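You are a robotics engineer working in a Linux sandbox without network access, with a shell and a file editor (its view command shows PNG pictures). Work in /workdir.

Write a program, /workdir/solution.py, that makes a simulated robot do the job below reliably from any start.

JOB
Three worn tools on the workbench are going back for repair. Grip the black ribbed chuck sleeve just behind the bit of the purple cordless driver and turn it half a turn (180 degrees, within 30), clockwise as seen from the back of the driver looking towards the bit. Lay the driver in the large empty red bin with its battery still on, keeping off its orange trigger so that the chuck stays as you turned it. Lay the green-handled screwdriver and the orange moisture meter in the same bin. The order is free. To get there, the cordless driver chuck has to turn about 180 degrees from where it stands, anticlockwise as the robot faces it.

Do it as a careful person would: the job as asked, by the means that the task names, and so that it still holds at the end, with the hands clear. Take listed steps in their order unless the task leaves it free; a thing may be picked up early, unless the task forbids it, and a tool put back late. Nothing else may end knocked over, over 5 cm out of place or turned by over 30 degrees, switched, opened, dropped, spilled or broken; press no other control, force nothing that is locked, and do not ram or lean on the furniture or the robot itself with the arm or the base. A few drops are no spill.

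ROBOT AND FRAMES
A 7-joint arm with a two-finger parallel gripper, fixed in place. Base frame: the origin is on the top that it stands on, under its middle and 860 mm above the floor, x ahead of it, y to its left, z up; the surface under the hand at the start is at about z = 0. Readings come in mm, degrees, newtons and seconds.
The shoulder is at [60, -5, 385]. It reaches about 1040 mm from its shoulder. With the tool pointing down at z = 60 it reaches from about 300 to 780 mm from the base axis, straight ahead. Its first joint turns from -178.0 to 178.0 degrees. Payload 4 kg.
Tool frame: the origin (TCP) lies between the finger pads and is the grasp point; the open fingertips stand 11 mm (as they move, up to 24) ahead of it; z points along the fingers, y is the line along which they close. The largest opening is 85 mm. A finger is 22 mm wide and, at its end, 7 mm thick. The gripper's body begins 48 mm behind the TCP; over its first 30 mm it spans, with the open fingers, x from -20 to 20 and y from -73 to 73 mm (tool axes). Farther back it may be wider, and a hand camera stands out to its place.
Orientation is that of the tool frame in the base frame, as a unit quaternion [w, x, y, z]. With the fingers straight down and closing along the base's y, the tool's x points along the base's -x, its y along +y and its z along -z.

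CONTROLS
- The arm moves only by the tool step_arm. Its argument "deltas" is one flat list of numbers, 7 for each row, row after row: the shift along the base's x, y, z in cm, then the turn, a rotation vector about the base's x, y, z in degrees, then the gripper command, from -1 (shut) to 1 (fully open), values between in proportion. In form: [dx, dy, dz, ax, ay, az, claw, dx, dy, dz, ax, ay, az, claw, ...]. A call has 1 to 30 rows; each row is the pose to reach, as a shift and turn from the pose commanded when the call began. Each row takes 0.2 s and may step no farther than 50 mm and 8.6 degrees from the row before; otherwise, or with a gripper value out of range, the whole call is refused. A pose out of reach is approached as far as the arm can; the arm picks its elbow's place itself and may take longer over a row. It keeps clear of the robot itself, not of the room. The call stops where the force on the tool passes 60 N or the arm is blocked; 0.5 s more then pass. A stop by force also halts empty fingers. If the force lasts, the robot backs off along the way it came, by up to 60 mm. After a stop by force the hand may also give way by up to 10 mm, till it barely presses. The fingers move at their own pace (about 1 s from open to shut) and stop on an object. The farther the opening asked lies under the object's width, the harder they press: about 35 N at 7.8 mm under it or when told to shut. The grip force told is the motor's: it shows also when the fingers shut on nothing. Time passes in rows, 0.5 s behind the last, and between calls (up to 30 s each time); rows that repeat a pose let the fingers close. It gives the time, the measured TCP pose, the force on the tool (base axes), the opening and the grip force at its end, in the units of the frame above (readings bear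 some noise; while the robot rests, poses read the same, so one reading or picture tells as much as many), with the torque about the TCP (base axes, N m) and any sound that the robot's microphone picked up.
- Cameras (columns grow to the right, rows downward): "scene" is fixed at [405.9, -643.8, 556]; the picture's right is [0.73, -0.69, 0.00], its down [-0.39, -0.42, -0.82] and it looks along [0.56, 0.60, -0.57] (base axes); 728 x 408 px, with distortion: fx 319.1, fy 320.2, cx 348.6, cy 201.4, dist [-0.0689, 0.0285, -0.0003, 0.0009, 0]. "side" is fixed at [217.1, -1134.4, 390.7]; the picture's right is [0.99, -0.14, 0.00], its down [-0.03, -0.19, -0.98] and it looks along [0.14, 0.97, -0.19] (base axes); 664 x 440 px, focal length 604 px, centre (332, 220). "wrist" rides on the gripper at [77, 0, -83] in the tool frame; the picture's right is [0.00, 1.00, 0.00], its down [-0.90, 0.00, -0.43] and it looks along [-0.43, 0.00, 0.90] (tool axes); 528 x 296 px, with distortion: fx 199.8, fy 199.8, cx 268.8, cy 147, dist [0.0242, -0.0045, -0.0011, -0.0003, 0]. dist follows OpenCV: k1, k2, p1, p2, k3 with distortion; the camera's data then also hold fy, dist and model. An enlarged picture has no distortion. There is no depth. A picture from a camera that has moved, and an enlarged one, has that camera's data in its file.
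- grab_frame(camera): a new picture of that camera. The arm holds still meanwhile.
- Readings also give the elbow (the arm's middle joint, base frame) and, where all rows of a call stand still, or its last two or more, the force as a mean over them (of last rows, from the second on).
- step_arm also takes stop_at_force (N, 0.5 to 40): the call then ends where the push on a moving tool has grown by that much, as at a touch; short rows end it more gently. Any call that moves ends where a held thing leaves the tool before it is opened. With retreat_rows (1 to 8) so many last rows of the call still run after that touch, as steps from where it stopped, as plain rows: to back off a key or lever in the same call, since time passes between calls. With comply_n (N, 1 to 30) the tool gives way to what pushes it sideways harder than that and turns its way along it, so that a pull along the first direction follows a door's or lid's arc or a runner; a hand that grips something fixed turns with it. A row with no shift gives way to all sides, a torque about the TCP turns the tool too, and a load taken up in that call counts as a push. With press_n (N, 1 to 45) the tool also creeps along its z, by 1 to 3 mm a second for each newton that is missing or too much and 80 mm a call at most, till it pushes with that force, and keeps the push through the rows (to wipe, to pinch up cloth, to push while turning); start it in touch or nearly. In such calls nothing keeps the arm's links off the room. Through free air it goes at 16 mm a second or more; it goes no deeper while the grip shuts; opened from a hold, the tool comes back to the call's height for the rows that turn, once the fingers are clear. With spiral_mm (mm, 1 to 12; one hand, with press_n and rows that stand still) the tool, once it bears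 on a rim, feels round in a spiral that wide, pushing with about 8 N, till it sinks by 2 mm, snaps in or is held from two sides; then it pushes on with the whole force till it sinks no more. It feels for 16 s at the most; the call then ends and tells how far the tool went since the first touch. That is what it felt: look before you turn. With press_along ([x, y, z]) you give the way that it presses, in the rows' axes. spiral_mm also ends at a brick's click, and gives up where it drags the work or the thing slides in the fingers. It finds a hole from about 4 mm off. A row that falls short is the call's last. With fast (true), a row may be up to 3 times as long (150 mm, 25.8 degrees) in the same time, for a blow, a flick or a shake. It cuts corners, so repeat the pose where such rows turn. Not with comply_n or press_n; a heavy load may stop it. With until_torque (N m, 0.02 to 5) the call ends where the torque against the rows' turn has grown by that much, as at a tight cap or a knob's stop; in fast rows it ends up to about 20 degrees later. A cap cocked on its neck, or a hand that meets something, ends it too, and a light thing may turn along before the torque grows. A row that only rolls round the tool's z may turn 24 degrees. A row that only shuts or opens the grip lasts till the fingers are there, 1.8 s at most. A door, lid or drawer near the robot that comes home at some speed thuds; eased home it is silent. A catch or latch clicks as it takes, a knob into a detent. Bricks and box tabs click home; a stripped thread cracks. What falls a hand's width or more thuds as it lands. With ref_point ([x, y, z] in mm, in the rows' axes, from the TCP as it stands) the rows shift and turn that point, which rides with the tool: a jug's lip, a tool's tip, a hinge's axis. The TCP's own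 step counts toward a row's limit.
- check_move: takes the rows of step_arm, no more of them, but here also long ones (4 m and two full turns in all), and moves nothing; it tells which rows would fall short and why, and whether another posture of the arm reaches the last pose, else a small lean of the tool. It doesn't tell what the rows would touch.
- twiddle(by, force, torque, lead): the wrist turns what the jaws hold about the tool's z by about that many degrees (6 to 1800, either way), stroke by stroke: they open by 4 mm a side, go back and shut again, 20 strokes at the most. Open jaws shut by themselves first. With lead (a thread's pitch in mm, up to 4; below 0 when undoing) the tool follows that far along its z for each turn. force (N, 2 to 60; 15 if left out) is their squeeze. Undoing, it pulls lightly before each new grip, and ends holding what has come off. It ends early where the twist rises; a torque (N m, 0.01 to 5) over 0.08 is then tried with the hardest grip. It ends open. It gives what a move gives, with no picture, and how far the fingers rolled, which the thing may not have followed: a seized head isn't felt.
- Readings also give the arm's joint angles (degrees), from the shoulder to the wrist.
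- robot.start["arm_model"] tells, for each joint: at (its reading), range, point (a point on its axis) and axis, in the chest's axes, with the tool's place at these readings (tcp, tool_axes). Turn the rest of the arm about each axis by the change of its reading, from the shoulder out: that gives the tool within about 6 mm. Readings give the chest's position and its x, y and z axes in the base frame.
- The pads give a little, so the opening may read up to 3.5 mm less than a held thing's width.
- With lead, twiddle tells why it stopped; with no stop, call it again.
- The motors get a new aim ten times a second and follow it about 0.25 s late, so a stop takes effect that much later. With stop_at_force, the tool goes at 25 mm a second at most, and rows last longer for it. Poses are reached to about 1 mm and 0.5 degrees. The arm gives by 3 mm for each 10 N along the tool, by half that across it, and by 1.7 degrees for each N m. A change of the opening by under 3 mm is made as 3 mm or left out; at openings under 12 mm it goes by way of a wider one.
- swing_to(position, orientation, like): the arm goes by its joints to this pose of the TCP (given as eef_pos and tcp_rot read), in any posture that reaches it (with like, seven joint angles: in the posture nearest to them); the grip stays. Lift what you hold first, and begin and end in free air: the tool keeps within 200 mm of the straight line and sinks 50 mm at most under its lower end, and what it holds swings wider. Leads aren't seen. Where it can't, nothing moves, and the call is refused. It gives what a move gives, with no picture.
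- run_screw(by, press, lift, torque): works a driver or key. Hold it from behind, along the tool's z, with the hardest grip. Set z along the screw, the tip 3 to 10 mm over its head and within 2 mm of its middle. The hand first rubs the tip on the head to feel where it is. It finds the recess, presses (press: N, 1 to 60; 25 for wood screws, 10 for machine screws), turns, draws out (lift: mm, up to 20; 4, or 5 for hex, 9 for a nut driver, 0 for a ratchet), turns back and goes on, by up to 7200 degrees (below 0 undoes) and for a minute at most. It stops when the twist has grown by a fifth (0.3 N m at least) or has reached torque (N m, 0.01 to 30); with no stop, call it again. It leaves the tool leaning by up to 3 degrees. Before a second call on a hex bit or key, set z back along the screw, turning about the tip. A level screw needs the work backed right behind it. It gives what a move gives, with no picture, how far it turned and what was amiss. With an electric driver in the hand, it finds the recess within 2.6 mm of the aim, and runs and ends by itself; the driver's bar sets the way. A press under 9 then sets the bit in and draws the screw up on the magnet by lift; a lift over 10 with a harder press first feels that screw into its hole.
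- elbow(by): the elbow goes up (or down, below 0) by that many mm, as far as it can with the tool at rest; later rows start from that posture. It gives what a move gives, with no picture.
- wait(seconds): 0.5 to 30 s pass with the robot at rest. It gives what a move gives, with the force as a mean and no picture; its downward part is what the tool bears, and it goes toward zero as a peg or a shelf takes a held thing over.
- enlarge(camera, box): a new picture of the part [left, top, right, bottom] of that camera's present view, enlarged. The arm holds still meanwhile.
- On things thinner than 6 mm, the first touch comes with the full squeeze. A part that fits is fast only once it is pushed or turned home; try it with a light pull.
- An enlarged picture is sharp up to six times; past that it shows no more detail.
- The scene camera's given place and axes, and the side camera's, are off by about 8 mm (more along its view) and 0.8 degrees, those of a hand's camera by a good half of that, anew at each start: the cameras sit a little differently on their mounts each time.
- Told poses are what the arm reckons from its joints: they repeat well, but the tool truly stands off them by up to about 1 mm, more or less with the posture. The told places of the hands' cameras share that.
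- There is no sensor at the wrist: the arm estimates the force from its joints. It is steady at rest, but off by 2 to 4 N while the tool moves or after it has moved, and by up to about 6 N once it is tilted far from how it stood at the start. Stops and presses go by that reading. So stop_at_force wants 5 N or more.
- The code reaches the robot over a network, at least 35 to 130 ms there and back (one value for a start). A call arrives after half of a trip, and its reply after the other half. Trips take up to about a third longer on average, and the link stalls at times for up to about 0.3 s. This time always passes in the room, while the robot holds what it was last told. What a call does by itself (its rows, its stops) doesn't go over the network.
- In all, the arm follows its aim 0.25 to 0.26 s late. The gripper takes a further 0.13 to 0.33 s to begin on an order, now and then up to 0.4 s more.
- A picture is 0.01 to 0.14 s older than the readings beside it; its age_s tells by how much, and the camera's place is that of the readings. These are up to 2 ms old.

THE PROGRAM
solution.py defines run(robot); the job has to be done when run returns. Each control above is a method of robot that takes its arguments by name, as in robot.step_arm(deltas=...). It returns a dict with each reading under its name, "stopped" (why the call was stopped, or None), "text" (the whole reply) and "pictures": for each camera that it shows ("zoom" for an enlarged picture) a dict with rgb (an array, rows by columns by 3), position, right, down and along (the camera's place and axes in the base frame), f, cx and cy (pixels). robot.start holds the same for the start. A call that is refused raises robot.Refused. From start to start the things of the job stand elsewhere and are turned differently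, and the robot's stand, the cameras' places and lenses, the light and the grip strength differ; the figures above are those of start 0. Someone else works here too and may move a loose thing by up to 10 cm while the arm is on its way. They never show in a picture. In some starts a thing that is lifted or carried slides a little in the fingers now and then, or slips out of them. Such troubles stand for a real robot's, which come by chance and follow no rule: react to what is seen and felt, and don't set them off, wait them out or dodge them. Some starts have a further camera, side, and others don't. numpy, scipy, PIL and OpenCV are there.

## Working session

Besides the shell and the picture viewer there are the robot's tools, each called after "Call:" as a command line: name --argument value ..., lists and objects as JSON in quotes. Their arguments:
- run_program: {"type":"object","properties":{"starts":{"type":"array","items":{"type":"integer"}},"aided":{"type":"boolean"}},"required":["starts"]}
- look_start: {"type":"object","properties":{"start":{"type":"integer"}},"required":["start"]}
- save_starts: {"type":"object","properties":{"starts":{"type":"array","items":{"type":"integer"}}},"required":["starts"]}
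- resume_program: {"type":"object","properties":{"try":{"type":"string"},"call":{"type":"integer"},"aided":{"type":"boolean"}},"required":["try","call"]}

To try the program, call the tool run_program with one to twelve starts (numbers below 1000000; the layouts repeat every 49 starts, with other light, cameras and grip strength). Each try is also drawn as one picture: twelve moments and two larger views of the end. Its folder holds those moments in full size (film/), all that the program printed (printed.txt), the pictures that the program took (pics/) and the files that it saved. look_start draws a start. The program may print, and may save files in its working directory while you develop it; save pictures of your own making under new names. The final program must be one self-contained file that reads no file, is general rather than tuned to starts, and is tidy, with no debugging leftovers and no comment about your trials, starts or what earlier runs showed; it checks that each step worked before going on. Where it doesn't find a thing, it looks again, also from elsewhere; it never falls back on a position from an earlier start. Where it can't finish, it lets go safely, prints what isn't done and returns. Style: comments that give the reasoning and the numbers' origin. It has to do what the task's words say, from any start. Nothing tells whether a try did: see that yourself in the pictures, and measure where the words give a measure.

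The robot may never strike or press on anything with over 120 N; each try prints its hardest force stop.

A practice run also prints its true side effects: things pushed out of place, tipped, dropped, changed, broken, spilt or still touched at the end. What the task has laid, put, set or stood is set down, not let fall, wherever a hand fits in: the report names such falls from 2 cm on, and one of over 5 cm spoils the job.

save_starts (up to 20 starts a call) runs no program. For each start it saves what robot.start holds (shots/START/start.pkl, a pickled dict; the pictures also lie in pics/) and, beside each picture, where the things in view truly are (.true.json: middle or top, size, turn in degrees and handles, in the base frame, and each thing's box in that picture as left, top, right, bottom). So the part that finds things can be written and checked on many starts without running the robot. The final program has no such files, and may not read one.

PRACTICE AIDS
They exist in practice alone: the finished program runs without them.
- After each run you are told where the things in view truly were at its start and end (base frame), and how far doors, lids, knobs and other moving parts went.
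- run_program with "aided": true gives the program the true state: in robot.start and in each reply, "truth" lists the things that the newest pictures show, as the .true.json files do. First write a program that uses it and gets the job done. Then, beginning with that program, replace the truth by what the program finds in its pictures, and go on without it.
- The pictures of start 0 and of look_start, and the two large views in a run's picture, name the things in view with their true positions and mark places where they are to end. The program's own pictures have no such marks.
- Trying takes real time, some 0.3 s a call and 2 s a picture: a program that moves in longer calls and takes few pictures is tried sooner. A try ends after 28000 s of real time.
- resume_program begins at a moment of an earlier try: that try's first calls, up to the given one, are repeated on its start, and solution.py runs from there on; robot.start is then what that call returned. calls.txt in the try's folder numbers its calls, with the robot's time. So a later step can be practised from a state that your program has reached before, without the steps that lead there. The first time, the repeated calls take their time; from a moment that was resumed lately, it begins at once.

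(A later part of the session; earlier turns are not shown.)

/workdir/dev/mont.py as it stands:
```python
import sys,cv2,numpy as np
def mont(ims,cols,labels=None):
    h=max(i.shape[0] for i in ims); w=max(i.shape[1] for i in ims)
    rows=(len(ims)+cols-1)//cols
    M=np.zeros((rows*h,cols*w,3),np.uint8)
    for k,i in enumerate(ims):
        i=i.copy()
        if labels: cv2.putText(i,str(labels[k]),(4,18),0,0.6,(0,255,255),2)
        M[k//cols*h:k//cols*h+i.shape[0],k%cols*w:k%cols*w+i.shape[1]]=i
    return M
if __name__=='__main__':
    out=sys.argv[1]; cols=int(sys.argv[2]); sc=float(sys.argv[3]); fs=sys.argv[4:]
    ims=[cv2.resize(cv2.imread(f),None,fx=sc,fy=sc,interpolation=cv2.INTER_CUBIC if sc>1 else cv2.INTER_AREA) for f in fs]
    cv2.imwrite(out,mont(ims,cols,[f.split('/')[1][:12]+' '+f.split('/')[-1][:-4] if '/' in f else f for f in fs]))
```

```bash
cd /workdir && cat src/c_models.py src/d_fit.py
```

```text
# ------------------------------------------------------------------------------------------
# The things of the job, as convex coloured parts measured in close pictures.  Parts are listed
# from the lowest to the highest, the order in which they cover one another seen from above.
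# ------------------------------------------------------------------------------------------

# The driver lies on its side.  Origin: its balance point in the handle; x towards the bit;
# y from the battery towards the motor.
CHUCK_AXIS = (85, 34)
DRIVER = [
    ("steel", rod((134, *CHUCK_AXIS, 3), (181, *CHUCK_AXIS, 3))),                  # bit
    ("orange", box((32, 47), (23, 48), (26, 42))),                                 # trigger
    ("orange", box((58, 63), (-112, -88), (18, 50))),                              # battery latch
    ("dark", box((1, 16), (116, 147), (32, 44))),                                  # direction lever
    ("dark", rod((92, *CHUCK_AXIS, 19), (134, *CHUCK_AXIS, 12))),                  # chuck sleeve
    ("dark", rod((70, *CHUCK_AXIS, 26), (91, *CHUCK_AXIS, 20))),                   # clutch ring
    ("purple", rod((-55, *CHUCK_AXIS, 30), (69, *CHUCK_AXIS, 30))),                # motor
    ("purple", box((-33, 53), (-70, -46), (3, 65))),                               # foot
    ("dark", np.vstack([box((-15, 27), (56,), (19, 49)), box((-25, 17), (-48,), (19, 49))])),   # handle
    ("dark", box((-58, -12), (65, 103), (50, 64))),                                # rear cap
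    ("dark", box((-38, 58), (-126, -71), (1, 67))),                                # battery
]

# Origin: the middle; x towards the pins.
METER = [
    ("other", box((57, 72), (-13, 13), (12, 16))),                                 # pins
    ("orange", box((-68, 57), (-27, 27), (2, 27))),                                # case
    ("grey", box((9, 38), (-23, 23), (28, 29))),                                  # display
    ("dark", np.vstack([box((-42, -33), (-8, 8), (28,)), box((-51, -42), (-8, 8), (57,))])),    # switch
]

# Origin: the middle of the handle; x towards the tip.
SCREWDRIVER = [
    ("steel", rod((56, 0, 15, 3), (156, 0, 15, 3))),                                # shaft
    ("green", rod((-49, 0, 15, 7), (-44, 0, 15, 13), (-40, 0, 15, 14))),
    ("green", rod((40, 0, 15, 12), (56, 0, 15, 12))),
    ("dark or green", rod((-39, 0, 15, 14), (-30, 0, 15, 16), (12, 0, 15, 16), (39, 0, 15, 11))),
]

# Origin: the middle of the floor; y along the longer side.
BIN_HALF, BIN_WALL, BIN_RIM, BIN_FLOOR = np.array([150.0, 170.0]), 4, 70, 4
BIN = [("red", box((-BIN_HALF[0], BIN_HALF[0]), (-BIN_HALF[1], BIN_HALF[1]), (0, BIN_RIM)))]

MODELS = {"driver": DRIVER, "meter": METER, "screwdriver": SCREWDRIVER, "bin": BIN}
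KEY_COLOUR = {"driver": "purple", "meter": "orange", "screwdriver": "green", "bin": "red"}
MAIN_COLOUR = dict(KEY_COLOUR, screwdriver="dark or green")
# Poses in which a thing looks much the same: end for end, or the bin with its sides swapped.
TWINS = {"driver": [(0, 0, 0)], "meter": [(0, 0, 0), (-10, 0, 180)],
         "screwdriver": [(0, 0, 0), (7, 0, 180)], "bin": [(0, 0, 0), (0, 0, 90)]}


# ------------------------------------------------------------------------------------------
# Finding a thing: draw its model into the picture and count the pixels whose colour agrees.
# ------------------------------------------------------------------------------------------

def draw(view, name, pose, height):
    """The model's colour index + 1 per pixel, the window of the picture that this covers, and
    the share of the model that lies within the frame."""
    model = MODELS[name]
    uv = view.project(placed(np.vstack([part for _, part in model]), pose) + height * Z)
    size = view.rgb.shape[1::-1]
    low = np.clip(np.floor(uv.min(0)), 0, size).astype(int)
    high = np.clip(np.ceil(uv.max(0)) + 1, 0, size).astype(int)
    label = np.zeros((high - low)[::-1], np.uint8)
    if label.size:
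        fine = np.round((np.clip(uv, -3000, 3000) - low) * 16).astype(np.int32)
        first = 0
        for colour, part in model:
            hull = cv2.convexHull(fine[first:first + len(part)])
            hull -= 6 * np.sign(hull - hull.mean(0)).astype(np.int32)      # filling overshoots by that
            cv2.fillConvexPoly(label, hull, COLOURS.index(colour) + 1, shift=4)
            first += len(part)
    return label, np.s_[low[1]:high[1], low[0]:high[0]], np.mean(np.all((uv > 0) & (uv < size), 1))


def tally(view, name, pose, height=0):
    """Per colour of the model: the sum of the votes and the pixels seen; and the share seen."""
    label, window, framed = draw(view, name, pose, height)
    votes, usable = view.votes()
    sums, counts = np.zeros((2, len(COLOURS)))
    if label.size == 0:
        return sums, counts, 0.0
    drawn = cv2.countNonZero(label)
    label *= usable[window]
    for colour in {c for c, _ in MODELS[name]} - {"other"}:
        k = COLOURS.index(colour)
        mask = cv2.compare(label, k + 1, cv2.CMP_EQ)
        counts[k] = cv2.countNonZero(mask)
        sums[k] = cv2.mean(votes[k][window], mask)[0] * counts[k]
    return sums, counts, framed * cv2.countNonZero(label) / max(drawn, 1)


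def agreement(views, name, pose, height=0):
    """The votes summed over the pictures."""
    return sum(tally(view, name, pose, height)[0].sum() for view in views)


def refine(views, name, pose, step=6.0, finest=0.35, height=0):
    """Climb to the best pose nearby, halving the step whenever no neighbour is better."""
    pose, best = np.array(pose, float), agreement(views, name, pose, height)
    moves = np.vstack([np.eye(3), -np.eye(3)]) * (1, 1, 0.7)      # 0.7 degrees are 1 mm at 80 mm
    while step >= finest:
        improved = False
        for move in moves:
            trial = compose(pose, move * step)
            score = agreement(views, name, trial, height)
            if score > best:
                pose, best, improved = trial, score, True
        if not improved:
            step /= 2
    return pose


def spill(view, name, pose, height):
    """The sum of votes for the thing's main colour just outside its outline, and their count."""
    label, window, _ = draw(view, name, pose, height)
    votes, usable = view.votes()
    inside = np.zeros(usable.shape, np.uint8)
    inside[window] = label > 0
    pixel = np.linalg.norm(view.place - (pose[0], pose[1], height)) / view.focal[0]
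    away = cv2.distanceTransform(1 - inside, cv2.DIST_L2, 3) * pixel
    ring = (away > 5) & (away < 15) & usable
    return votes[COLOURS.index(MAIN_COLOUR[name])][ring].sum(), ring.sum()


def quality(views, name, pose, height=0):
    """How well the thing is there, from -1 to 1, and the largest share of it that a picture shows.

    All colours together must agree, the key colour must be among them, and the outline must not
    run through something larger of the same colour."""
    results = [tally(view, name, pose, height) for view in views]
    sums, counts = (sum(r[k] for r in results) for k in (0, 1))
    key = COLOURS.index(KEY_COLOUR[name])
    if counts[key] < 10:
        return -1.0, 0.0
    outside, ring = np.sum([spill(view, name, pose, height) for view in views], 0)
    score = min(sums.sum() / counts.sum(), sums[key] / counts[key] + 0.4, -outside / max(ring, 1) + 0.1)
    return score, max(r[2] for r in results)


def guesses(view, name, height=0):
    """Rough poses that put a part of the key colour on a blob of that colour, best first."""
    key = KEY_COLOUR[name]
    mask = (view.votes()[0][COLOURS.index(key)] > 0).astype(np.uint8)
    count, _, stats, middles = cv2.connectedComponentsWithStats(mask)
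    least = {"driver": 600, "meter": 1200, "screwdriver": 60, "bin": 15000}[name]      # mm2
    anchors = [(part.min(0) + part.max(0)) / 2 for colour, part in MODELS[name] if colour == key]
    found = []
    for k in np.argsort(-stats[1:count, cv2.CC_STAT_AREA])[:8] + 1:
        spot = view.on_plane(middles[k], height + anchors[0][2])
        depth = (spot - view.place) @ view.axes[2]
        if stats[k, cv2.CC_STAT_AREA] * (depth / view.focal[0]) ** 2 < least or radius(spot) > 1200:
            continue
        poses = [compose((spot[0], spot[1], yaw), (-a[0], -a[1], 0))
                 for a in anchors for yaw in range(0, 360, 15)]
        scores = [agreement([view], name, pose, height) for pose in poses]
        found += [poses[i] for i in np.argsort(scores)[-2:]]
    return found


def find(views, name, height=0, near=None, least_seen=0.6):
    """The pose of the thing in these pictures, or None.  With `near`, that pose is tried first."""
    def settle(rough, twins):
        showing = [view for view in views if tally(view, name, rough, height)[2] > 0.3]
        if not showing:
            return -1.0, rough
        poses = [refine(showing, name, compose(rough, twin), 3.0, height=height) for twin in twins]
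        pose = max(poses, key=lambda trial: agreement(showing, name, trial, height))
        score, seen = quality(showing, name, pose, height)
        return (score if seen > least_seen else -1.0), pose

    if near is not None:
        score, pose = settle(near, TWINS[name][:1])
        if score > SURE:
            return pose
    rough = []
    for view in views:
        for pose in guesses(view, name, height):
            pose = refine([view], name, pose, 12.0, 3.0, height)
            score, seen = quality([view], name, pose, height)
            rough.append((score * min(seen, 0.8), pose))
    rough.sort(key=lambda item: -item[0])
    score, pose = max((settle(pose, TWINS[name]) for _, pose in rough[:3]),
                      key=lambda item: item[0], default=(-1, None))
    return pose if score > LIKELY else None


LIKELY, SURE = 0.3, 0.5
```

```bash
cd /workdir && cat src/e_map.py dev/common.py dev/base.py dev/h3.py
```

```text
# ------------------------------------------------------------------------------------------
# Learning the light, the camera's mount and the rest of the bench from overlapping pictures
# ------------------------------------------------------------------------------------------

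def learn_wood(camera, views):
    """The bench is the commonest warm but pale colour in the pictures."""
    colours = np.vstack([view.log_colour()[view.usable()][::7] for view in views])
    _, red, blue = colours.T
    warm = colours[(red - blue > 0.15) & (red < 0.35) & (blue < 0)]
    if len(warm) < 200:
        return
    wood = np.median(warm, 0)
    for _ in range(5):
        wood = np.median(warm[np.hypot(*(warm - wood)[:, 1:].T) < 0.1], 0)
    camera.wood = wood
    for view in views:
        view.forget()


def calibrate(camera, views):
    """Find the mount's error as the one under which the wood's grain, laid on z = 0, falls on
    itself in all pictures.  Coarse grain first, for a wide catch, then the fine grain."""
    spread = np.array([3, 3, 3, 0.3, 0.3, 0.3])          # the mount's stated error, per axis
    ground = grid_around(views, 450, 5)
    light, wood = [], []
    for view in views:
        colour = view.log_colour(1.0) - camera.wood
        plain = (np.hypot(colour[..., 1], colour[..., 2]) < 0.13) & (abs(colour[..., 0]) < 0.6)
        wood.append(cv2.erode((plain & view.usable()).astype(np.float32), np.ones((7, 7))))
        light.append(colour[..., 0].astype(np.float32))
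    mount = np.zeros(6)
    for blur in (2.5, 1.0):
        camera.set_mount(mount)
        grain = [masked_blur(a, w, blur) - masked_blur(a, w, 3 * blur) for a, w in zip(light, wood)]
        shown = np.array([view.sample(cv2.erode(w, np.ones((5, 5))), ground) > 0.99
                          for view, w in zip(views, wood)])
        shared = shown.sum(0) >= 2
        points, shown = ground[shared], shown[:, shared]
        if len(points) < 1000:
            return

        def mismatch(values):
            camera.set_mount(values)
            seen = np.array([ndimage.map_coordinates(g, view.project(points).T[::-1], order=1)
                             for view, g in zip(views, grain)])
            return (seen - (seen * shown).sum(0) / shown.sum(0))[shown]

        scale = 1.5 * np.median(abs(mismatch(mount)))

        def residuals(values):
            return np.r_[mismatch(values) / scale, values / spread]

        def slopes(values):
            return np.array([(residuals(values + step) - residuals(values - step)) / (2 * step.sum())
                             for step in np.diag(spread / 6)]).T

        mount = least_squares(residuals, mount, slopes, loss="cauchy", f_scale=2,
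                              x_scale=spread, max_nfev=12).x
    camera.set_mount(np.clip(mount, -4 * spread, 4 * spread))
    for view in views:
        view.forget()


def masked_blur(image, mask, sigma):
    return cv2.GaussianBlur(image * mask, (0, 0), sigma) / (cv2.GaussianBlur(mask, (0, 0), sigma) + 1e-6)


def grid_around(views, margin, cell):
    """Points of the plane z = 0 around the cameras' places, as rows (y) by columns (x) by 3."""
    places = np.array([view.place[:2] for view in views])
    low, high = places.min(0) - margin, places.max(0) + margin
    x, y = np.meshgrid(np.arange(low[0], high[0], cell), np.arange(low[1], high[1], cell))
    return np.dstack([x, y, np.zeros_like(x)])


# Heights tried for each pixel: the floor and shelves under the bench, its top, and things on it.
HEIGHTS = np.r_[-860, -650, -400, -200, 0:64:8, 64:140:10, 150:330:25].astype(np.float32)
TOP = 4


def pixel_heights(views, features, index):
    """The height of what every second pixel of one picture shows: the one at which the
    neighbouring pictures look the same there."""
    view, own = views[index], features[index][::2, ::2]
    pixels = 2 * np.dstack(np.meshgrid(np.arange(own.shape[1]), np.arange(own.shape[0])))
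    apart = np.array([np.linalg.norm(other.place - view.place) for other in views])
    neighbours = [k for k in np.argsort(apart) if apart[k] > 60][:6]
    cost = []
    for height in HEIGHTS:
        points, errors = view.on_plane(pixels, height).astype(np.float32), []
        for k in neighbours:
            other = views[k].sample(features[k], points)
            both = ((other[..., 3] > 0.99) & (own[..., 3] > 0.99)).astype(np.float32)
            weight = cv2.blur(both, (5, 5)) + 1e-6
            change = (other - own)[..., :3] * both[..., None]
            change[..., 0] -= 0.85 * cv2.blur(change[..., 0], (5, 5)) / weight * both    # gloss differs
            error = cv2.blur(np.minimum(abs(change).sum(2), 0.2), (5, 5)) / weight
            errors.append(np.where((weight > 0.5) & (both > 0), error, np.nan))
        best = np.sort(errors, 0)[:3]                    # the others may have the spot hidden
        count = np.isfinite(best).sum(0)
        cost.append(np.where(count > 0, np.nansum(best, 0) / np.maximum(count, 1), np.nan))
    cost = np.array(cost, np.float32)
    light, red, blue = own[..., 0], own[..., 1] / 1.5, own[..., 2] / 1.5
    cool, rosy = 0.88 * blue - 0.48 * red, 0.88 * red + 0.48 * blue
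    wood = (abs(rosy) < 0.06) & (abs(cool) < 0.1)
    concrete = (abs(rosy) < 0.06) & (cool > 0.1) & (cool < 0.3) & (light > -0.5)
    compared = np.isfinite(cost)
    usual = cost[TOP][wood & compared[TOP]]
    cost = np.minimum(np.nan_to_num(cost / (np.median(usual) if usual.size else 0.02), nan=5), 5)
    cost = np.where(compared, cost, np.median(cost, 0))
    # Where the grain says little, colour does: wood is likely the top, concrete the floor.
    cost[:TOP] += np.where(concrete, -0.3, np.where(wood, 0.3, 2))
    cost[TOP] += np.where(wood, -0.15, 1)
    cost[TOP:] += 0.001 * HEIGHTS[TOP:, None, None]
    return np.where(compared[TOP], HEIGHTS[smoothest(cost)], np.nan).astype(np.float32)


def smoothest(cost, step=0.25, jump=1.2):
    """Semi-global matching: the cheapest label per pixel when changing labels costs too."""
    total = np.zeros_like(cost)
    for axis, way in itertools.product((1, 2), (1, -1)):
        lines, sums = (np.moveaxis(a, axis, 0)[::way] for a in (cost, total))
        run = np.zeros_like(lines[0])
        for line, out in zip(lines, sums):
            run -= run.min(0)
            best = np.minimum(run, jump)
            best[1:] = np.minimum(best[1:], run[:-1] + step)
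            best[:-1] = np.minimum(best[:-1], run[1:] + step)
            run = line + best
            out += run
    return total.argmin(0)


CELL = 2.5


class Bench:
    """A map of all that is not part of the job: its height, and the distance from the bench's edge."""

    def __init__(self, views, poses):
        features, covered = [], []
        for view in views:
            things = np.zeros(view.in_frame.shape, np.uint8)
            for name, pose in poses.items():
                label, window, _ = draw(view, name, pose, 0)
                things[window] |= label
            things = cv2.dilate(things, np.ones((9, 9), np.uint8)) > 0
            colour = (view.log_colour(1.0) - view.camera.wood) * (1, 1.5, 1.5)
            features.append(np.dstack([colour, view.usable() & ~things]).astype(np.float32))
            covered.append((things & view.usable())[::2, ::2].astype(np.float32))
        surfaces = [pixel_heights(views, features, k) for k in range(len(views))]

        # Each picture votes on each point of a column: seen through, on a surface, or behind one.
        # Behind a thing of the job the bench is taken as bare unless another picture objects.
        ground = grid_around(views, 450, 2 * CELL)
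        levels = np.r_[-15, 10:140:6, 150:330:25]
        clear, solid = [], []
        for level in levels:
            through = on = behind = 0
            for view, surface, cover in zip(views, surfaces, covered):
                uv = (view.project(ground + level * Z) / 2).astype(np.float32)
                seen = cv2.remap(surface, uv, None, cv2.INTER_NEAREST, borderValue=np.nan)
                through += (seen < level) + 0.2 * (level > 0) * cv2.remap(cover, uv, None, cv2.INTER_NEAREST)
                on += (seen >= level) & (seen < level + 30)
                behind += seen >= level + 30
            clear.append((through > 0) & (through >= on + 0.4 * behind))
            solid.append((on >= 2) & (on > 2 * through))
        clear = np.array(clear)
        clear[1:-1] &= clear[2:]
        tops = np.r_[0, 0, levels[2:]]
        height = np.maximum(tops[np.where(clear.any(0), clear.argmax(0), -1)],
                            np.where(solid, tops[:, None, None], 0).max(0) * ~clear[1])
        # Nails and the like are too thin to be seen, so tall things count as a fifth taller.
        height = cv2.medianBlur(np.where(height > 60, 1.2 * height, height).astype(np.float32), 3)
        void = cv2.morphologyEx((clear[0] & (height == 0)).astype(np.uint8), cv2.MORPH_OPEN, np.ones((9, 9)))
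        self.low = ground[0, 0, :2] - CELL / 2
        self.height, void = (a.repeat(2, 0).repeat(2, 1) for a in (height, void))
        self.from_edge = cv2.distanceTransform(1 - void, cv2.DIST_L2, 3) * CELL

    def cells(self, points):
        """Row and column of each point."""
        index = np.rint((np.asarray(points)[..., :2] - self.low) / CELL).astype(int)
        return (np.clip(index[..., 1], 0, self.height.shape[0] - 1),
                np.clip(index[..., 0], 0, self.height.shape[1] - 1))

    def inland(self, points):
        """The least distance of these points from the bench's edge."""
        return self.from_edge[self.cells(points)].min()
import pickle,sys,time,glob
import numpy as np
np.set_printoptions(precision=2,suppress=True,linewidth=200)
for f in sorted(glob.glob('src/[a-e]_*.py')): exec(compile(open(f).read(),f,'exec'))
from mont import mont
def load(run):
    D=pickle.load(open(run+'/data.pkl','rb')); cam=Camera(); T={}
    for d in D:
        for t in d.get('truth') or []: T[t['name']]=t
        d['T']=dict(T)
        if d['tag']!='hand': d['v']=View(cam,d['pic'],np.array(d['eef']),from_quaternion(d['rot']),d['gap'])
    return D,cam
RUNS=['runs/009_start%d'%s for s in (7,9,10,24,33,37)]
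def bgr(a): return np.clip(a,0,255).astype(np.uint8)[:,:,::-1].copy()
def loadc(run):
    D,cam=load(run); w,m=pickle.load(open('dev/calib.pkl','rb'))[run]; cam.wood=w; cam.set_mount(m); return D,cam
def tpose(T,n):
    if n=='driver':
        c=T['cordless driver chuck']; a=bearing(c['axis']); return compose((c['pivot'][0],c['pivot'][1],a),(-99,-85,0))
    if n=='meter':
        t=T['moisture meter']; return np.array([*t['centre'][:2],wrap(t['yaw']+90)])
    if n=='screwdriver':
        t=T['cross screwdriver']; return np.array([*t['handles'][0][:2],t['yaw']])
    t=T['bad parts bin']; return np.array([*t['top'][:2],t['yaw']])
def ortho(v,pose,z,xr,yr,s=3,step=20):
    gx,gy=np.meshgrid(np.arange(xr[0],xr[1],1/s),np.arange(yr[1],yr[0],-1/s))
    im=bgr(v.sample(v.rgb,placed(np.dstack([gx,gy,gx*0+z]),pose))*1.15)
    for x in range(xr[0],xr[1],step):
        for y in range(yr[1],yr[0],-step):
            cv2.circle(im,(int((x-xr[0])*s),int((yr[1]-y)*s)),2 if x%100==0 and y%100==0 else 1,(0,0,255) if x==0 or y==0 else (0,255,255),-1)
    cv2.putText(im,'z%d cam %s'%(z,placed(v.place,inverse(pose)).round()),(4,14),0,.5,(255,0,0),1)
    return im
import numpy as np, cv2, os, sys, pickle, time
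from scipy.spatial.transform import Rotation as Rot
np.set_printoptions(precision=2,suppress=True,linewidth=200)
def qR(q): return Rot.from_quat([q[1],q[2],q[3],q[0]]).as_matrix()
def Rq(R):
    q=Rot.from_matrix(R).as_quat(); return [float(q[3]),float(q[0]),float(q[1]),float(q[2])]
def rv(a,deg): a=np.array(a,float); return Rot.from_rotvec(a/np.linalg.norm(a)*np.radians(deg)).as_matrix()
X,Y,Z=np.eye(3)
def hand(az,lean=0,roll=0):
    # tool x (camera side) toward azimuth az; lean>0: wrist leans away from the camera side
    return rv(Z,az)@rv(X,roll)@rv(Y,-lean)@np.diag([1.,-1,-1])
S=np.array([60,0,385.]); LA,LB,LC=420.8,314.4,309.5
def ik(p,R,sw=0):
    W=p-LC*R[:,2]; v=W-S; d=np.linalg.norm(v)
    if d>LA+LB-1: return None
    u=v/d; q4=np.pi-np.arccos((LA**2+LB**2-d*d)/(2*LA*LB))
    al=(LA**2-LB**2+d*d)/(2*d); h=np.sqrt(LA**2-al**2)
    up=Z-u*u[2]; up/=np.linalg.norm(up); e=al*u+h*(rv(u,sw)@up)
    q1=np.arctan2(e[1],e[0]); q2=np.arccos(e[2]/LA)
    if e[:2]@v[:2]<0 and sw==0: q1=np.arctan2(v[1],v[0]); q2=-q2
    R2=rv(Z,np.degrees(q1))@rv(Y,np.degrees(q2)); f=R2.T@(v-e); q3=-np.arctan2(f[1],f[0])
    R4=R2@rv(Z,-np.degrees(q3))@rv(Y,np.degrees(q4)); M=R4.T@R@np.diag([-1.,-1,1])
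    a,b,c=Rot.from_matrix(M).as_euler('ZYZ')
    return np.degrees([q1,q2,q3,q4,-a,b,-c])
class A:
    def __init__(s,robot):
        s.r=robot; s.last=robot.start; s.sync(); s.g=1.0; s.n=0
        s.T={}; s.upd(robot.start)
    def upd(s,r):
        for t in r.get('truth',[]): s.T[t['name']]=t
    def sync(s):
        s.p=np.array(s.last['eef_pos'],float); s.R=qR(s.last['tcp_rot'])
    def swing(s,p,R,sw=0):
        q=ik(np.array(p,float),R,sw); print('like',q)
        s.last=s.r.swing_to(position=[float(v) for v in p],orientation=Rq(R),like=[float(v) for v in q]); s.p,s.R=np.array(p,float),R
        s.show('swing')
    def go(s,poses,g=None,mm=40,deg=7,hold=1,**kw):
        if g is not None: s.g=g
        pts=[]; p0,R0=s.p,s.R
        for p,R in poses:
            p=np.array(p,float); w=Rot.from_matrix(R@R0.T).as_rotvec()
            n=max(1,int(np.ceil(max(np.linalg.norm(p-p0)/mm,np.degrees(np.linalg.norm(w))/deg))))
            for k in range(1,n+1): pts.append((p0+(p-p0)*k/n,Rot.from_rotvec(w*k/n).as_matrix()@R0))
            p0,R0=p,R
        pts+= [pts[-1]]*hold
        for i in range(0,len(pts),30):
            d=[]
            for p,R in pts[i:i+30]:
                d+=list((p-s.p)/10)+list(np.degrees(Rot.from_matrix(R@s.R.T).as_rotvec()))+[s.g]
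            s.last=s.r.step_arm(deltas=[float(v) for v in d],**kw)
            if s.last['stopped'] or 'out of reach' in s.last['text']:
                print('STOP',s.last['stopped'],s.last['text']); s.sync(); return False
            s.p,s.R=pts[i:i+30][-1]
        return True
    def grip(s,mm):
        s.go([(s.p,s.R)],g=float(np.clip(mm/42.5-1,-1,1)),hold=3)
    def show(s,tag=''):
        L=s.last; print(tag,'t',L['time'],'p',L['eef_pos'],'err',np.round(np.array(L['eef_pos'])-s.p,1),np.degrees(Rot.from_matrix(qR(L['tcp_rot'])@s.R.T).as_rotvec()).round(1),'F',L['wrist_force'],'M',L['moment'],'gap',L['finger_gap'],L['grasp_force'],'q',L['joint angles'],{k:v for k,v in L.items() if k not in KNOWN})
    def cam_at(s,target,dist,R):
        al=R@np.array([-0.43,0,0.903])
        return np.array(target)-al*dist-R@np.array([77,0,-83.]),R
    def pic(s,box=None):
        r=s.r.enlarge(camera='wrist',box=box) if box else s.r.grab_frame(camera='wrist'); s.upd(r); return r
KNOWN={'time','eef_pos','tcp_rot','wrist_force','moment','finger_gap','grasp_force','joint angles','elbow','chest position','chest axes','text','pictures','truth','stopped',"joints allow a turn about the tool's z of"}
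exec(open('dev/common.py').read())
def showmap(b,size=600):
    a=cv2.applyColorMap((b.height*1.6+32).clip(0,255).astype(np.uint8),cv2.COLORMAP_TURBO); a[b.from_edge==0]=0
    return cv2.resize(a[::-1],None,fx=size/max(a.shape),fy=size/max(a.shape),interpolation=cv2.INTER_AREA)
if __name__=='__main__':
  ims=[]
  for run in RUNS:
    D,cam=loadc(run); DD=[d for d in D if d['tag'] in('survey','first','bad parts bin','cordless driver','moisture meter')]; V=[d['v'] for d in DD]
    poses={n:tpose(DD[-1]['T'],n) for n in MODELS}
    t=time.time(); b=Bench(V,poses); print(time.time()-t); ims.append(showmap(b))
  cv2.imwrite('dev/m1.png',mont(ims,3))
```

```bash
cd /workdir && cat dev/e5.py dev/pack.py dev/lay.py dev/mont.py dev/tq.py; ls runs; cat shots/0/pics/*scene*.true.json 2>/dev/null | head -c 5000; ls shots/0 shots/0/pics
```

```text
def run(robot):
    import io,contextlib
    log=open('log.txt','w')
    with contextlib.redirect_stdout(log):
        try: run2(robot)
        except Exception as e:
            import traceback; traceback.print_exc(file=log)
    log.close()
def run2(robot):
    a=A(robot); data=[]
    def shot(tag,box=None):
        r=a.pic(box); p=r['pictures']['zoom' if box else 'wrist']
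        data.append(dict(tag=tag,pic=p,eef=a.last['eef_pos'],rot=a.last['tcp_rot'],gap=a.last['finger_gap'],truth=r.get('truth'),t=a.last['time']))
        pickle.dump(data,open('data.pkl','wb'))
    def camera(x,y,z,az,lean=25.5):
        R=hand(az,lean); return np.array([x,y,z])-R@np.array([77,0,-83.]),R
    p0=a.p; a0=np.degrees(np.arctan2(p0[1],p0[0]-60))
    def ring(az,r,z=470): return camera(60+r*np.cos(np.radians(az)),r*np.sin(np.radians(az)),z,az,25.5 if r>500 else 5)
    a.swing(*ring(a0,560)); shot('first')
    for d in [-45,45]:
        if 'cordless driver' not in a.T: a.swing(*ring(a0+d,560)); shot('more')
    b=a.T['cordless driver']['yaw']%360-180
    for az,r in [(-12,680),(13,680),(38,680),(55,450),(22,450),(-12,450)]:
        a.go([ring(b+az,r)]); a.show(); shot('survey')
    if abs(p0[0]-516)<2 or abs(p0[0]-485)<2:
        for c in ['scene','side']:
            P=robot.start['pictures'][c]
            for az in [0,90,-90]:
                a.go([(np.array([500,0,230.]),hand(az))]); d=a.p+Z*80-P['position']; u=P['cx']+P['f']*(d@P['right'])/(d@P['along']); v=P['cy']+P['f']*(d@P['down'])/(d@P['along']); w=P['f']*230/(d@P['along'])
                try: 
                    r=robot.enlarge(camera=c,box=[float(x) for x in (u-w,v-w*.6,u+w,v+w*.6)]); data.append(dict(tag='hand',pic=r['pictures']['zoom'],eef=a.last['eef_pos'],rot=a.last['tcp_rot'],gap=a.last['finger_gap']))
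                except Exception as e: print(e)
        a.go([(np.array([450,-330,300.]),hand(-40))])
        for g in [0,20,40,60,85]: a.grip(g); shot('fingers')
    def near(n,z,dz=0):
        t=a.T[n]; c=np.array(t.get('centre',t.get('top'))); az=np.degrees(np.arctan2(c[1],c[0]-60))
        for lean in [25.5,15,5,-5,-15,35,45]:
            R=hand(az,lean); p,R=a.cam_at(c+rv(Z,az)@X*-dz,z,R); q=ik(p,R)
            if q is not None and 15<q[3]<135 and q[5]>10: break
        a.go([(p,R)]); a.show(); shot(n); shot(n+' zoom',[132,50,396,198])
    near('bad parts bin',420,30); near('cordless driver',340,30)
    for n in ['moisture meter','cross screwdriver']:
        a.go([(a.p*[1,1,0]+Z*250,a.R)])
        near(n,300,10)
        for att in range(3):
            t=a.T[n]; c=np.array(t['centre'],float); az=t['yaw']+(90 if 'meter' in n else 0); az0=np.degrees(np.arctan2(c[1],c[0]-60))
            if 'meter' not in n: c=np.array(t['handles'][0])+rv(Z,az)@X*15
            if np.cos(np.radians(az-az0))<0: az+=180
            R=hand(az); c[2]=27
            if ik(c+Z*150,R) is None or np.hypot(c[0]-60,c[1])<270: print('skip',n); c=None; break
            a.grip(76 if 'meter' in n else 55)
            for h in [150,120,90,65,45]:
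                a.go([(c+Z*h,R)]); shot('hover '+n); print(h,a.T[n]['centre'],a.T[n]['yaw'])
                if np.linalg.norm(np.subtract(t['centre'],a.T[n]['centre']))>3: print('MOVED',t['centre']); break
            else: break
            a.go([(c+Z*150,R)])
        if c is None: continue
        P=lambda: print(n,a.T[n]['centre'],a.T[n]['yaw'],a.T[n]['tilt'])
        a.go([(c,R)],mm=10); a.show('down'); a.grip(0); a.show('shut'); shot('shut '+n); P()
        a.go([(c+Z*30,R)],mm=10,hold=3); a.show('lift')
        for d in [[0,0,100],[-30,0,130],[0,0,100],[0,0,30]]:
            a.go([(c+rv(Z,az0)@d,R)],mm=10,hold=3); a.show('carry'); shot('carry '+n); P()
        a.go([(c+Z*0.5,R)],mm=5,hold=3); a.show('put'); a.grip(76 if 'meter' in n else 55); a.go([(c+Z*200,R)]); a.grip(85)
    shot('end')
exec(open('dev/common.py').read())
from scipy.optimize import differential_evolution
def B(x0,x1,y0,y1): return np.array([(x0+x1)/2,(y0+y1)/2,(x1-x0)/2,(y1-y0)/2])
def pts(bs,s=12):
    o=[]
    for cx,cy,hx,hy in bs:
        for t in np.linspace(-1,1,int(2*hx/s)+2): o+=[(cx+t*hx,cy-hy),(cx+t*hx,cy+hy)]
        for t in np.linspace(-1,1,int(2*hy/s)+2): o+=[(cx-hx,cy+t*hy),(cx+hx,cy+t*hy)]
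    return np.array(o)@[1,1j]
drv=[B(-59,69,55,115),B(69,92,59,111),B(92,131,66,104),B(131,175,81,89),B(1,16,115,147),B(32,47,23,48),B(-25,27,-48,56),B(-39,63,-127,-46),B(-14,46,-16,12)]
met=[B(-68,58,-28,28),B(58,72,-13,13)]; sd=[B(-49,56,-16,16),B(56,156,-3,3)]
mpad=[B(-6,16,-44,44)]; mheel=[B(-15,25,-66,66)]; spad=[B(4,26,-34,34)]; sheel=[B(-5,35,-55,55)]; sw=[B(-52,-32,-8,8)]; dheel=[B(-62,62,-22,18)]
P={k:pts(globals()[k]) for k in 'drv met sd mpad mheel spad sheel sw dheel'.split()}
def W(k,p): return P[k][None]*np.exp(1j*np.radians(p[2]))[:,None]+(p[0]+1j*p[1])[:,None]
def wall(k,p): w=W(k,p); return np.minimum(146-abs(w.real),166-abs(w.imag)).min(1)
def dist(k,p,k2,p2):
    w=(W(k,p)-(p2[0]+1j*p2[1])[:,None])*np.exp(-1j*np.radians(p2[2]))[:,None]; o=1e9
    for cx,cy,hx,hy in globals()[k2]:
        dx=abs(w.real-cx)-hx; dy=abs(w.imag-cy)-hy
        o=np.minimum(o,(np.hypot(np.maximum(dx,0),np.maximum(dy,0))+np.minimum(np.maximum(dx,dy),0)).min(1))
    return o
def terms(x):
    d,m,s=x[0:3],x[3:6],x[6:9]
    two=lambda a,p,b,q: np.minimum(dist(a,p,b,q),dist(b,q,a,p))
    return dict(dw=wall('drv',d),dm=two('met',m,'drv',d),ds=two('sd',s,'drv',d),mw=wall('met',m)+7,sw=wall('sd',s)+7,ms=two('met',m,'sd',s)+4,
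      mh=wall('mheel',m)+9,sh=wall('sheel',s)+9,dh=wall('dheel',d)+5,mps=two('mpad',m,'sd',s)+9,spm=two('spad',s,'met',m)+9,shs=two('sheel',s,'sw',m)+7)
def f(x):
    T=np.array(list(terms(x).values())); return 2*np.log(np.exp(-(T-T.min(0))/2).sum(0))-T.min(0)
def draw_(x):
    im=np.full((400,400,3),255,np.uint8); cv2.rectangle(im,(54,34),(346,366),(0,0,255))
    for k,p,c in [('drv',x[:3],(150,0,150)),('met',x[3:6],(0,120,255)),('sw',x[3:6],(0,0,0)),('mheel',x[3:6],(180,180,180)),('sd',x[6:],(0,150,0)),('sheel',x[6:],(180,180,180))]:
        for cx,cy,hx,hy in globals()[k]:
            q=placed([(cx+a*hx,cy+b*hy,0) for a,b in((1,1),(1,-1),(-1,-1),(-1,1))],p); cv2.polylines(im,[np.c_[200+q[:,0],200-q[:,1]].astype(np.int32)],True,c)
    return im
ims=[]
for seed,(ma,sa) in enumerate(itertools.product((0,90,180,270),(0,90,180,270))):
    o=differential_evolution(f,[(-90,-20),(-40,30),(-40,50),(-10,100),(-120,120),(ma-50,ma+50),(-60,110),(-130,130),(sa-50,sa+50)],vectorized=True,updating='deferred',popsize=20,maxiter=150,seed=seed,polish=False,tol=1e-4)
    t={k:round(float(v[0])) for k,v in terms(o.x[:,None]).items()}; print(seed,round(-o.fun,1),min(t.values()),o.x.round(),t if -o.fun>6 else ''); ims.append(draw_(o.x))
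cv2.imwrite('dev/m1.png',cv2.resize(mont(ims,4,range(16)),None,fx=.7,fy=.7,interpolation=cv2.INTER_AREA))
import json,glob,pickle,os,numpy as np
def truth(s):
    T={}
    for f in glob.glob(f'shots/{s}/pics/*.true.json'):
        for t in json.load(open(f))['things']: T[t['name']]=t
    return T
if __name__=='__main__':
  names=set()
  for s in range(40):
    T=truth(s); st=pickle.load(open(f'shots/{s}/start.pkl','rb'))
    names|=set(T)
    def f(n):
        t=T.get(n)
        if not t: return '-'
        return str([int(v) for v in t.get('centre',t.get('top'))])+' y%d'%t.get('yaw',0)+(' t%d'%t['tilt'] if t.get('tilt') else '')
    c=T.get('cordless driver chuck',{})
    print(s,'drv',f('cordless driver'),'ch',c.get('pivot'),c.get('axis'),c.get('now'),'| met',f('moisture meter'),'| sd',f('cross screwdriver'),'| bin',f('bad parts bin'),T.get('bad parts bin',{}).get('size'),[round(v) for v in st['eef_pos']],list(st['pictures'])[2:])
  print(names)
import sys,cv2,numpy as np
def mont(ims,cols,labels=None):
    h=max(i.shape[0] for i in ims); w=max(i.shape[1] for i in ims)
    rows=(len(ims)+cols-1)//cols
    M=np.zeros((rows*h,cols*w,3),np.uint8)
    for k,i in enumerate(ims):
        i=i.copy()
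        if labels: cv2.putText(i,str(labels[k]),(4,18),0,0.6,(0,255,255),2)
        M[k//cols*h:k//cols*h+i.shape[0],k%cols*w:k%cols*w+i.shape[1]]=i
    return M
if __name__=='__main__':
    out=sys.argv[1]; cols=int(sys.argv[2]); sc=float(sys.argv[3]); fs=sys.argv[4:]
    ims=[cv2.resize(cv2.imread(f),None,fx=sc,fy=sc,interpolation=cv2.INTER_CUBIC if sc>1 else cv2.INTER_AREA) for f in fs]
    cv2.imwrite(out,mont(ims,cols,[f.split('/')[1][:12]+' '+f.split('/')[-1][:-4] if '/' in f else f for f in fs]))
exec(open('dev/base.py').read())
def frames(q):
    R=rv(Z,q[0]); ax2=R@Y; R=R@rv(Y,q[1]); e=S+R@Z*LA; u1=R@Z
    R=R@rv(Z,-q[2]); ax4=R@Y; R=R@rv(Y,q[3]); w=e+R@Z*LB; u2=R@Z
    R=R@rv(Z,-q[4]); ax6=R@Y; R=R@rv(Y,q[5]); u3=R@Z
    return e,w,w+u3*LC,u1,u2,u3,ax2,ax4,ax6
def tq(q,F):
    e,w,t,u1,u2,u3,ax2,ax4,ax6=frames(q)
    ms=[(1.1636,S+u1*99.6),(1.1636,S+u1*328),(0.93,e+u2*75.5),(0.678,e+u2*272),(0.678,w+u3*45.5),(0.5,w+u3*135),(1.0,w+u3*215),(F/9.81,t)]
    f=lambda o,ax,L: sum(np.cross(p-o,[0,0,-9.81*m])@ax for m,p in L)/1000
    return np.array([f(S,ax2,ms),f(S,u1,ms),f(e,ax4,ms[2:]),f(e,u2,ms[2:]),f(w,ax6,ms[4:])])
if __name__=='__main__':
  print(tq([23,81,-38.5,42,29.3,50.9,36.7],10.4),frames([23,81,-38.5,42,29.3,50.9,36.7])[2])
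  print(tq([15.3,53.2,31.8,70.7,-36.5,45.3,23.5],16))
  print(tq([14.8,66.3,33.1,65.1,-37.6,48.2,22.4],16))
  for z in [40,130]:
   for lean in [0,10,20,30,40]:
    for sw in [0,30,60,80]:
        out=[]
        for r in [560,600,640,680,720,760,800,840]:
            q=ik(np.array([60+r,0,z]),hand(0,lean),sw)
            out.append(np.nan if q is None else tq(q,16)[0])
        print(z,lean,sw,np.array(out).round(1))
002_start1
004_start0
005_start2
006_start2
007_start36
008_start1
008_start10
008_start24
008_start33
008_start35
008_start37
008_start7
008_start9
009_start10
009_start24
009_start33
009_start37
009_start7
009_start9
{"time_s": 0.0, "things": [{"name": "cordless driver chuck", "centre": [537.0, 400.0, 34.0], "moves": "turns", "axis": [-1.0, 0.0, 0.0], "pivot": [550.0, 400.0, 34.0], "now": -0.0, "shut_open": [0.0, 360.0], "box": [134, 177, 166, 193]}, {"name": "cross screwdriver", "centre": [290.0, -85.0, 15.0], "size": [204.0, 34.0, 31.0], "yaw": 23.0, "tilt": 0, "foot_top_z": [0.0, 31.0], "handles": [[238.0, -107.0, 15.0]], "box": [42, 299, 156, 394]}, {"name": "bad parts bin", "top": [772.0, -6.0, 4.0], "size": [280.0, 320.0], "yaw": 172.0}, {"name": "cordless driver", "centre": [635.0, 467.0, 34.0], "size": [150.0, 68.0, 194.0], "yaw": 180.0, "tilt": 90, "foot_top_z": [0.0, 68.0], "handles": [[649.0, 485.0, 34.0]], "box": [155, 145, 211, 188]}, {"name": "moisture meter", "centre": [608.0, 275.0, 14.0], "size": [56.0, 143.0, 28.0], "yaw": -115.0, "tilt": 0, "foot_top_z": [0.0, 28.0], "box": [169, 186, 216, 208]}, {"name": "moisture meter power switch", "centre": [571.0, 292.0, 44.0], "handles": [[567.0, 294.0, 52.0]], "moves": "turns", "axis": [0.42, 0.91, 0.0], "pivot": [577.0, 290.0, 30.0], "now": -0.0, "shut_open": [0.0, 50.0], "box": [173, 186, 182, 195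]}, {"name": "pine block", "centre": [190.0, 170.0, 19.0], "size": [160.0, 89.0, 38.0], "yaw": 1.0, "tilt": 0, "foot_top_z": [0.0, 38.0], "box": [-30, 254, 81, 329]}, {"name": "cordless driver direction switch", "centre": [640.0, 354.0, 40.0], "handles": [[640.0, 346.0, 44.0]], "moves": "turns", "axis": [1.0, 0.0, 0.0], "pivot": [640.0, 368.0, 34.0], "now": 0.0, "shut_open": [0.0, 50.0]}, {"name": "treated block", "centre": [190.0, 280.0, 19.0], "size": [160.0, 89.0, 38.0], "yaw": 1.0, "tilt": 0, "foot_top_z": [0.0, 38.0], "box": [-27, 232, 73, 289]}, {"name": "cordless driver trigger", "centre": [610.0, 449.0, 34.0], "handles": [[602.0, 450.0, 34.0]], "moves": "slides", "axis": [1.0, 0.0, 0.0], "now": -0.0, "shut_open": [0.0, 8.0]}, {"name": "battery pack", "centre": [270.0, 500.0, 84.0], "size": [100.0, 68.0, 48.0], "yaw": 0.0, "tilt": 0, "foot_top_z": [60.0, 108.0], "box": [17, 175, 69, 208]}, {"name": "black screw", "centre": [820.0, 205.0, 102.0], "moves": "slides", "axis": [0.0, 0.0, -1.0], "now": 0.0, "shut_open": [0.0, 25.0]}]}shots/0:
pics
start.pkl

shots/0/pics:
000_scene.json
000_scene.png
000_scene.true.json
000_side.json
000_side.png
000_side.true.json
000_wrist.json
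000_wrist.png
000_wrist.true.json
```

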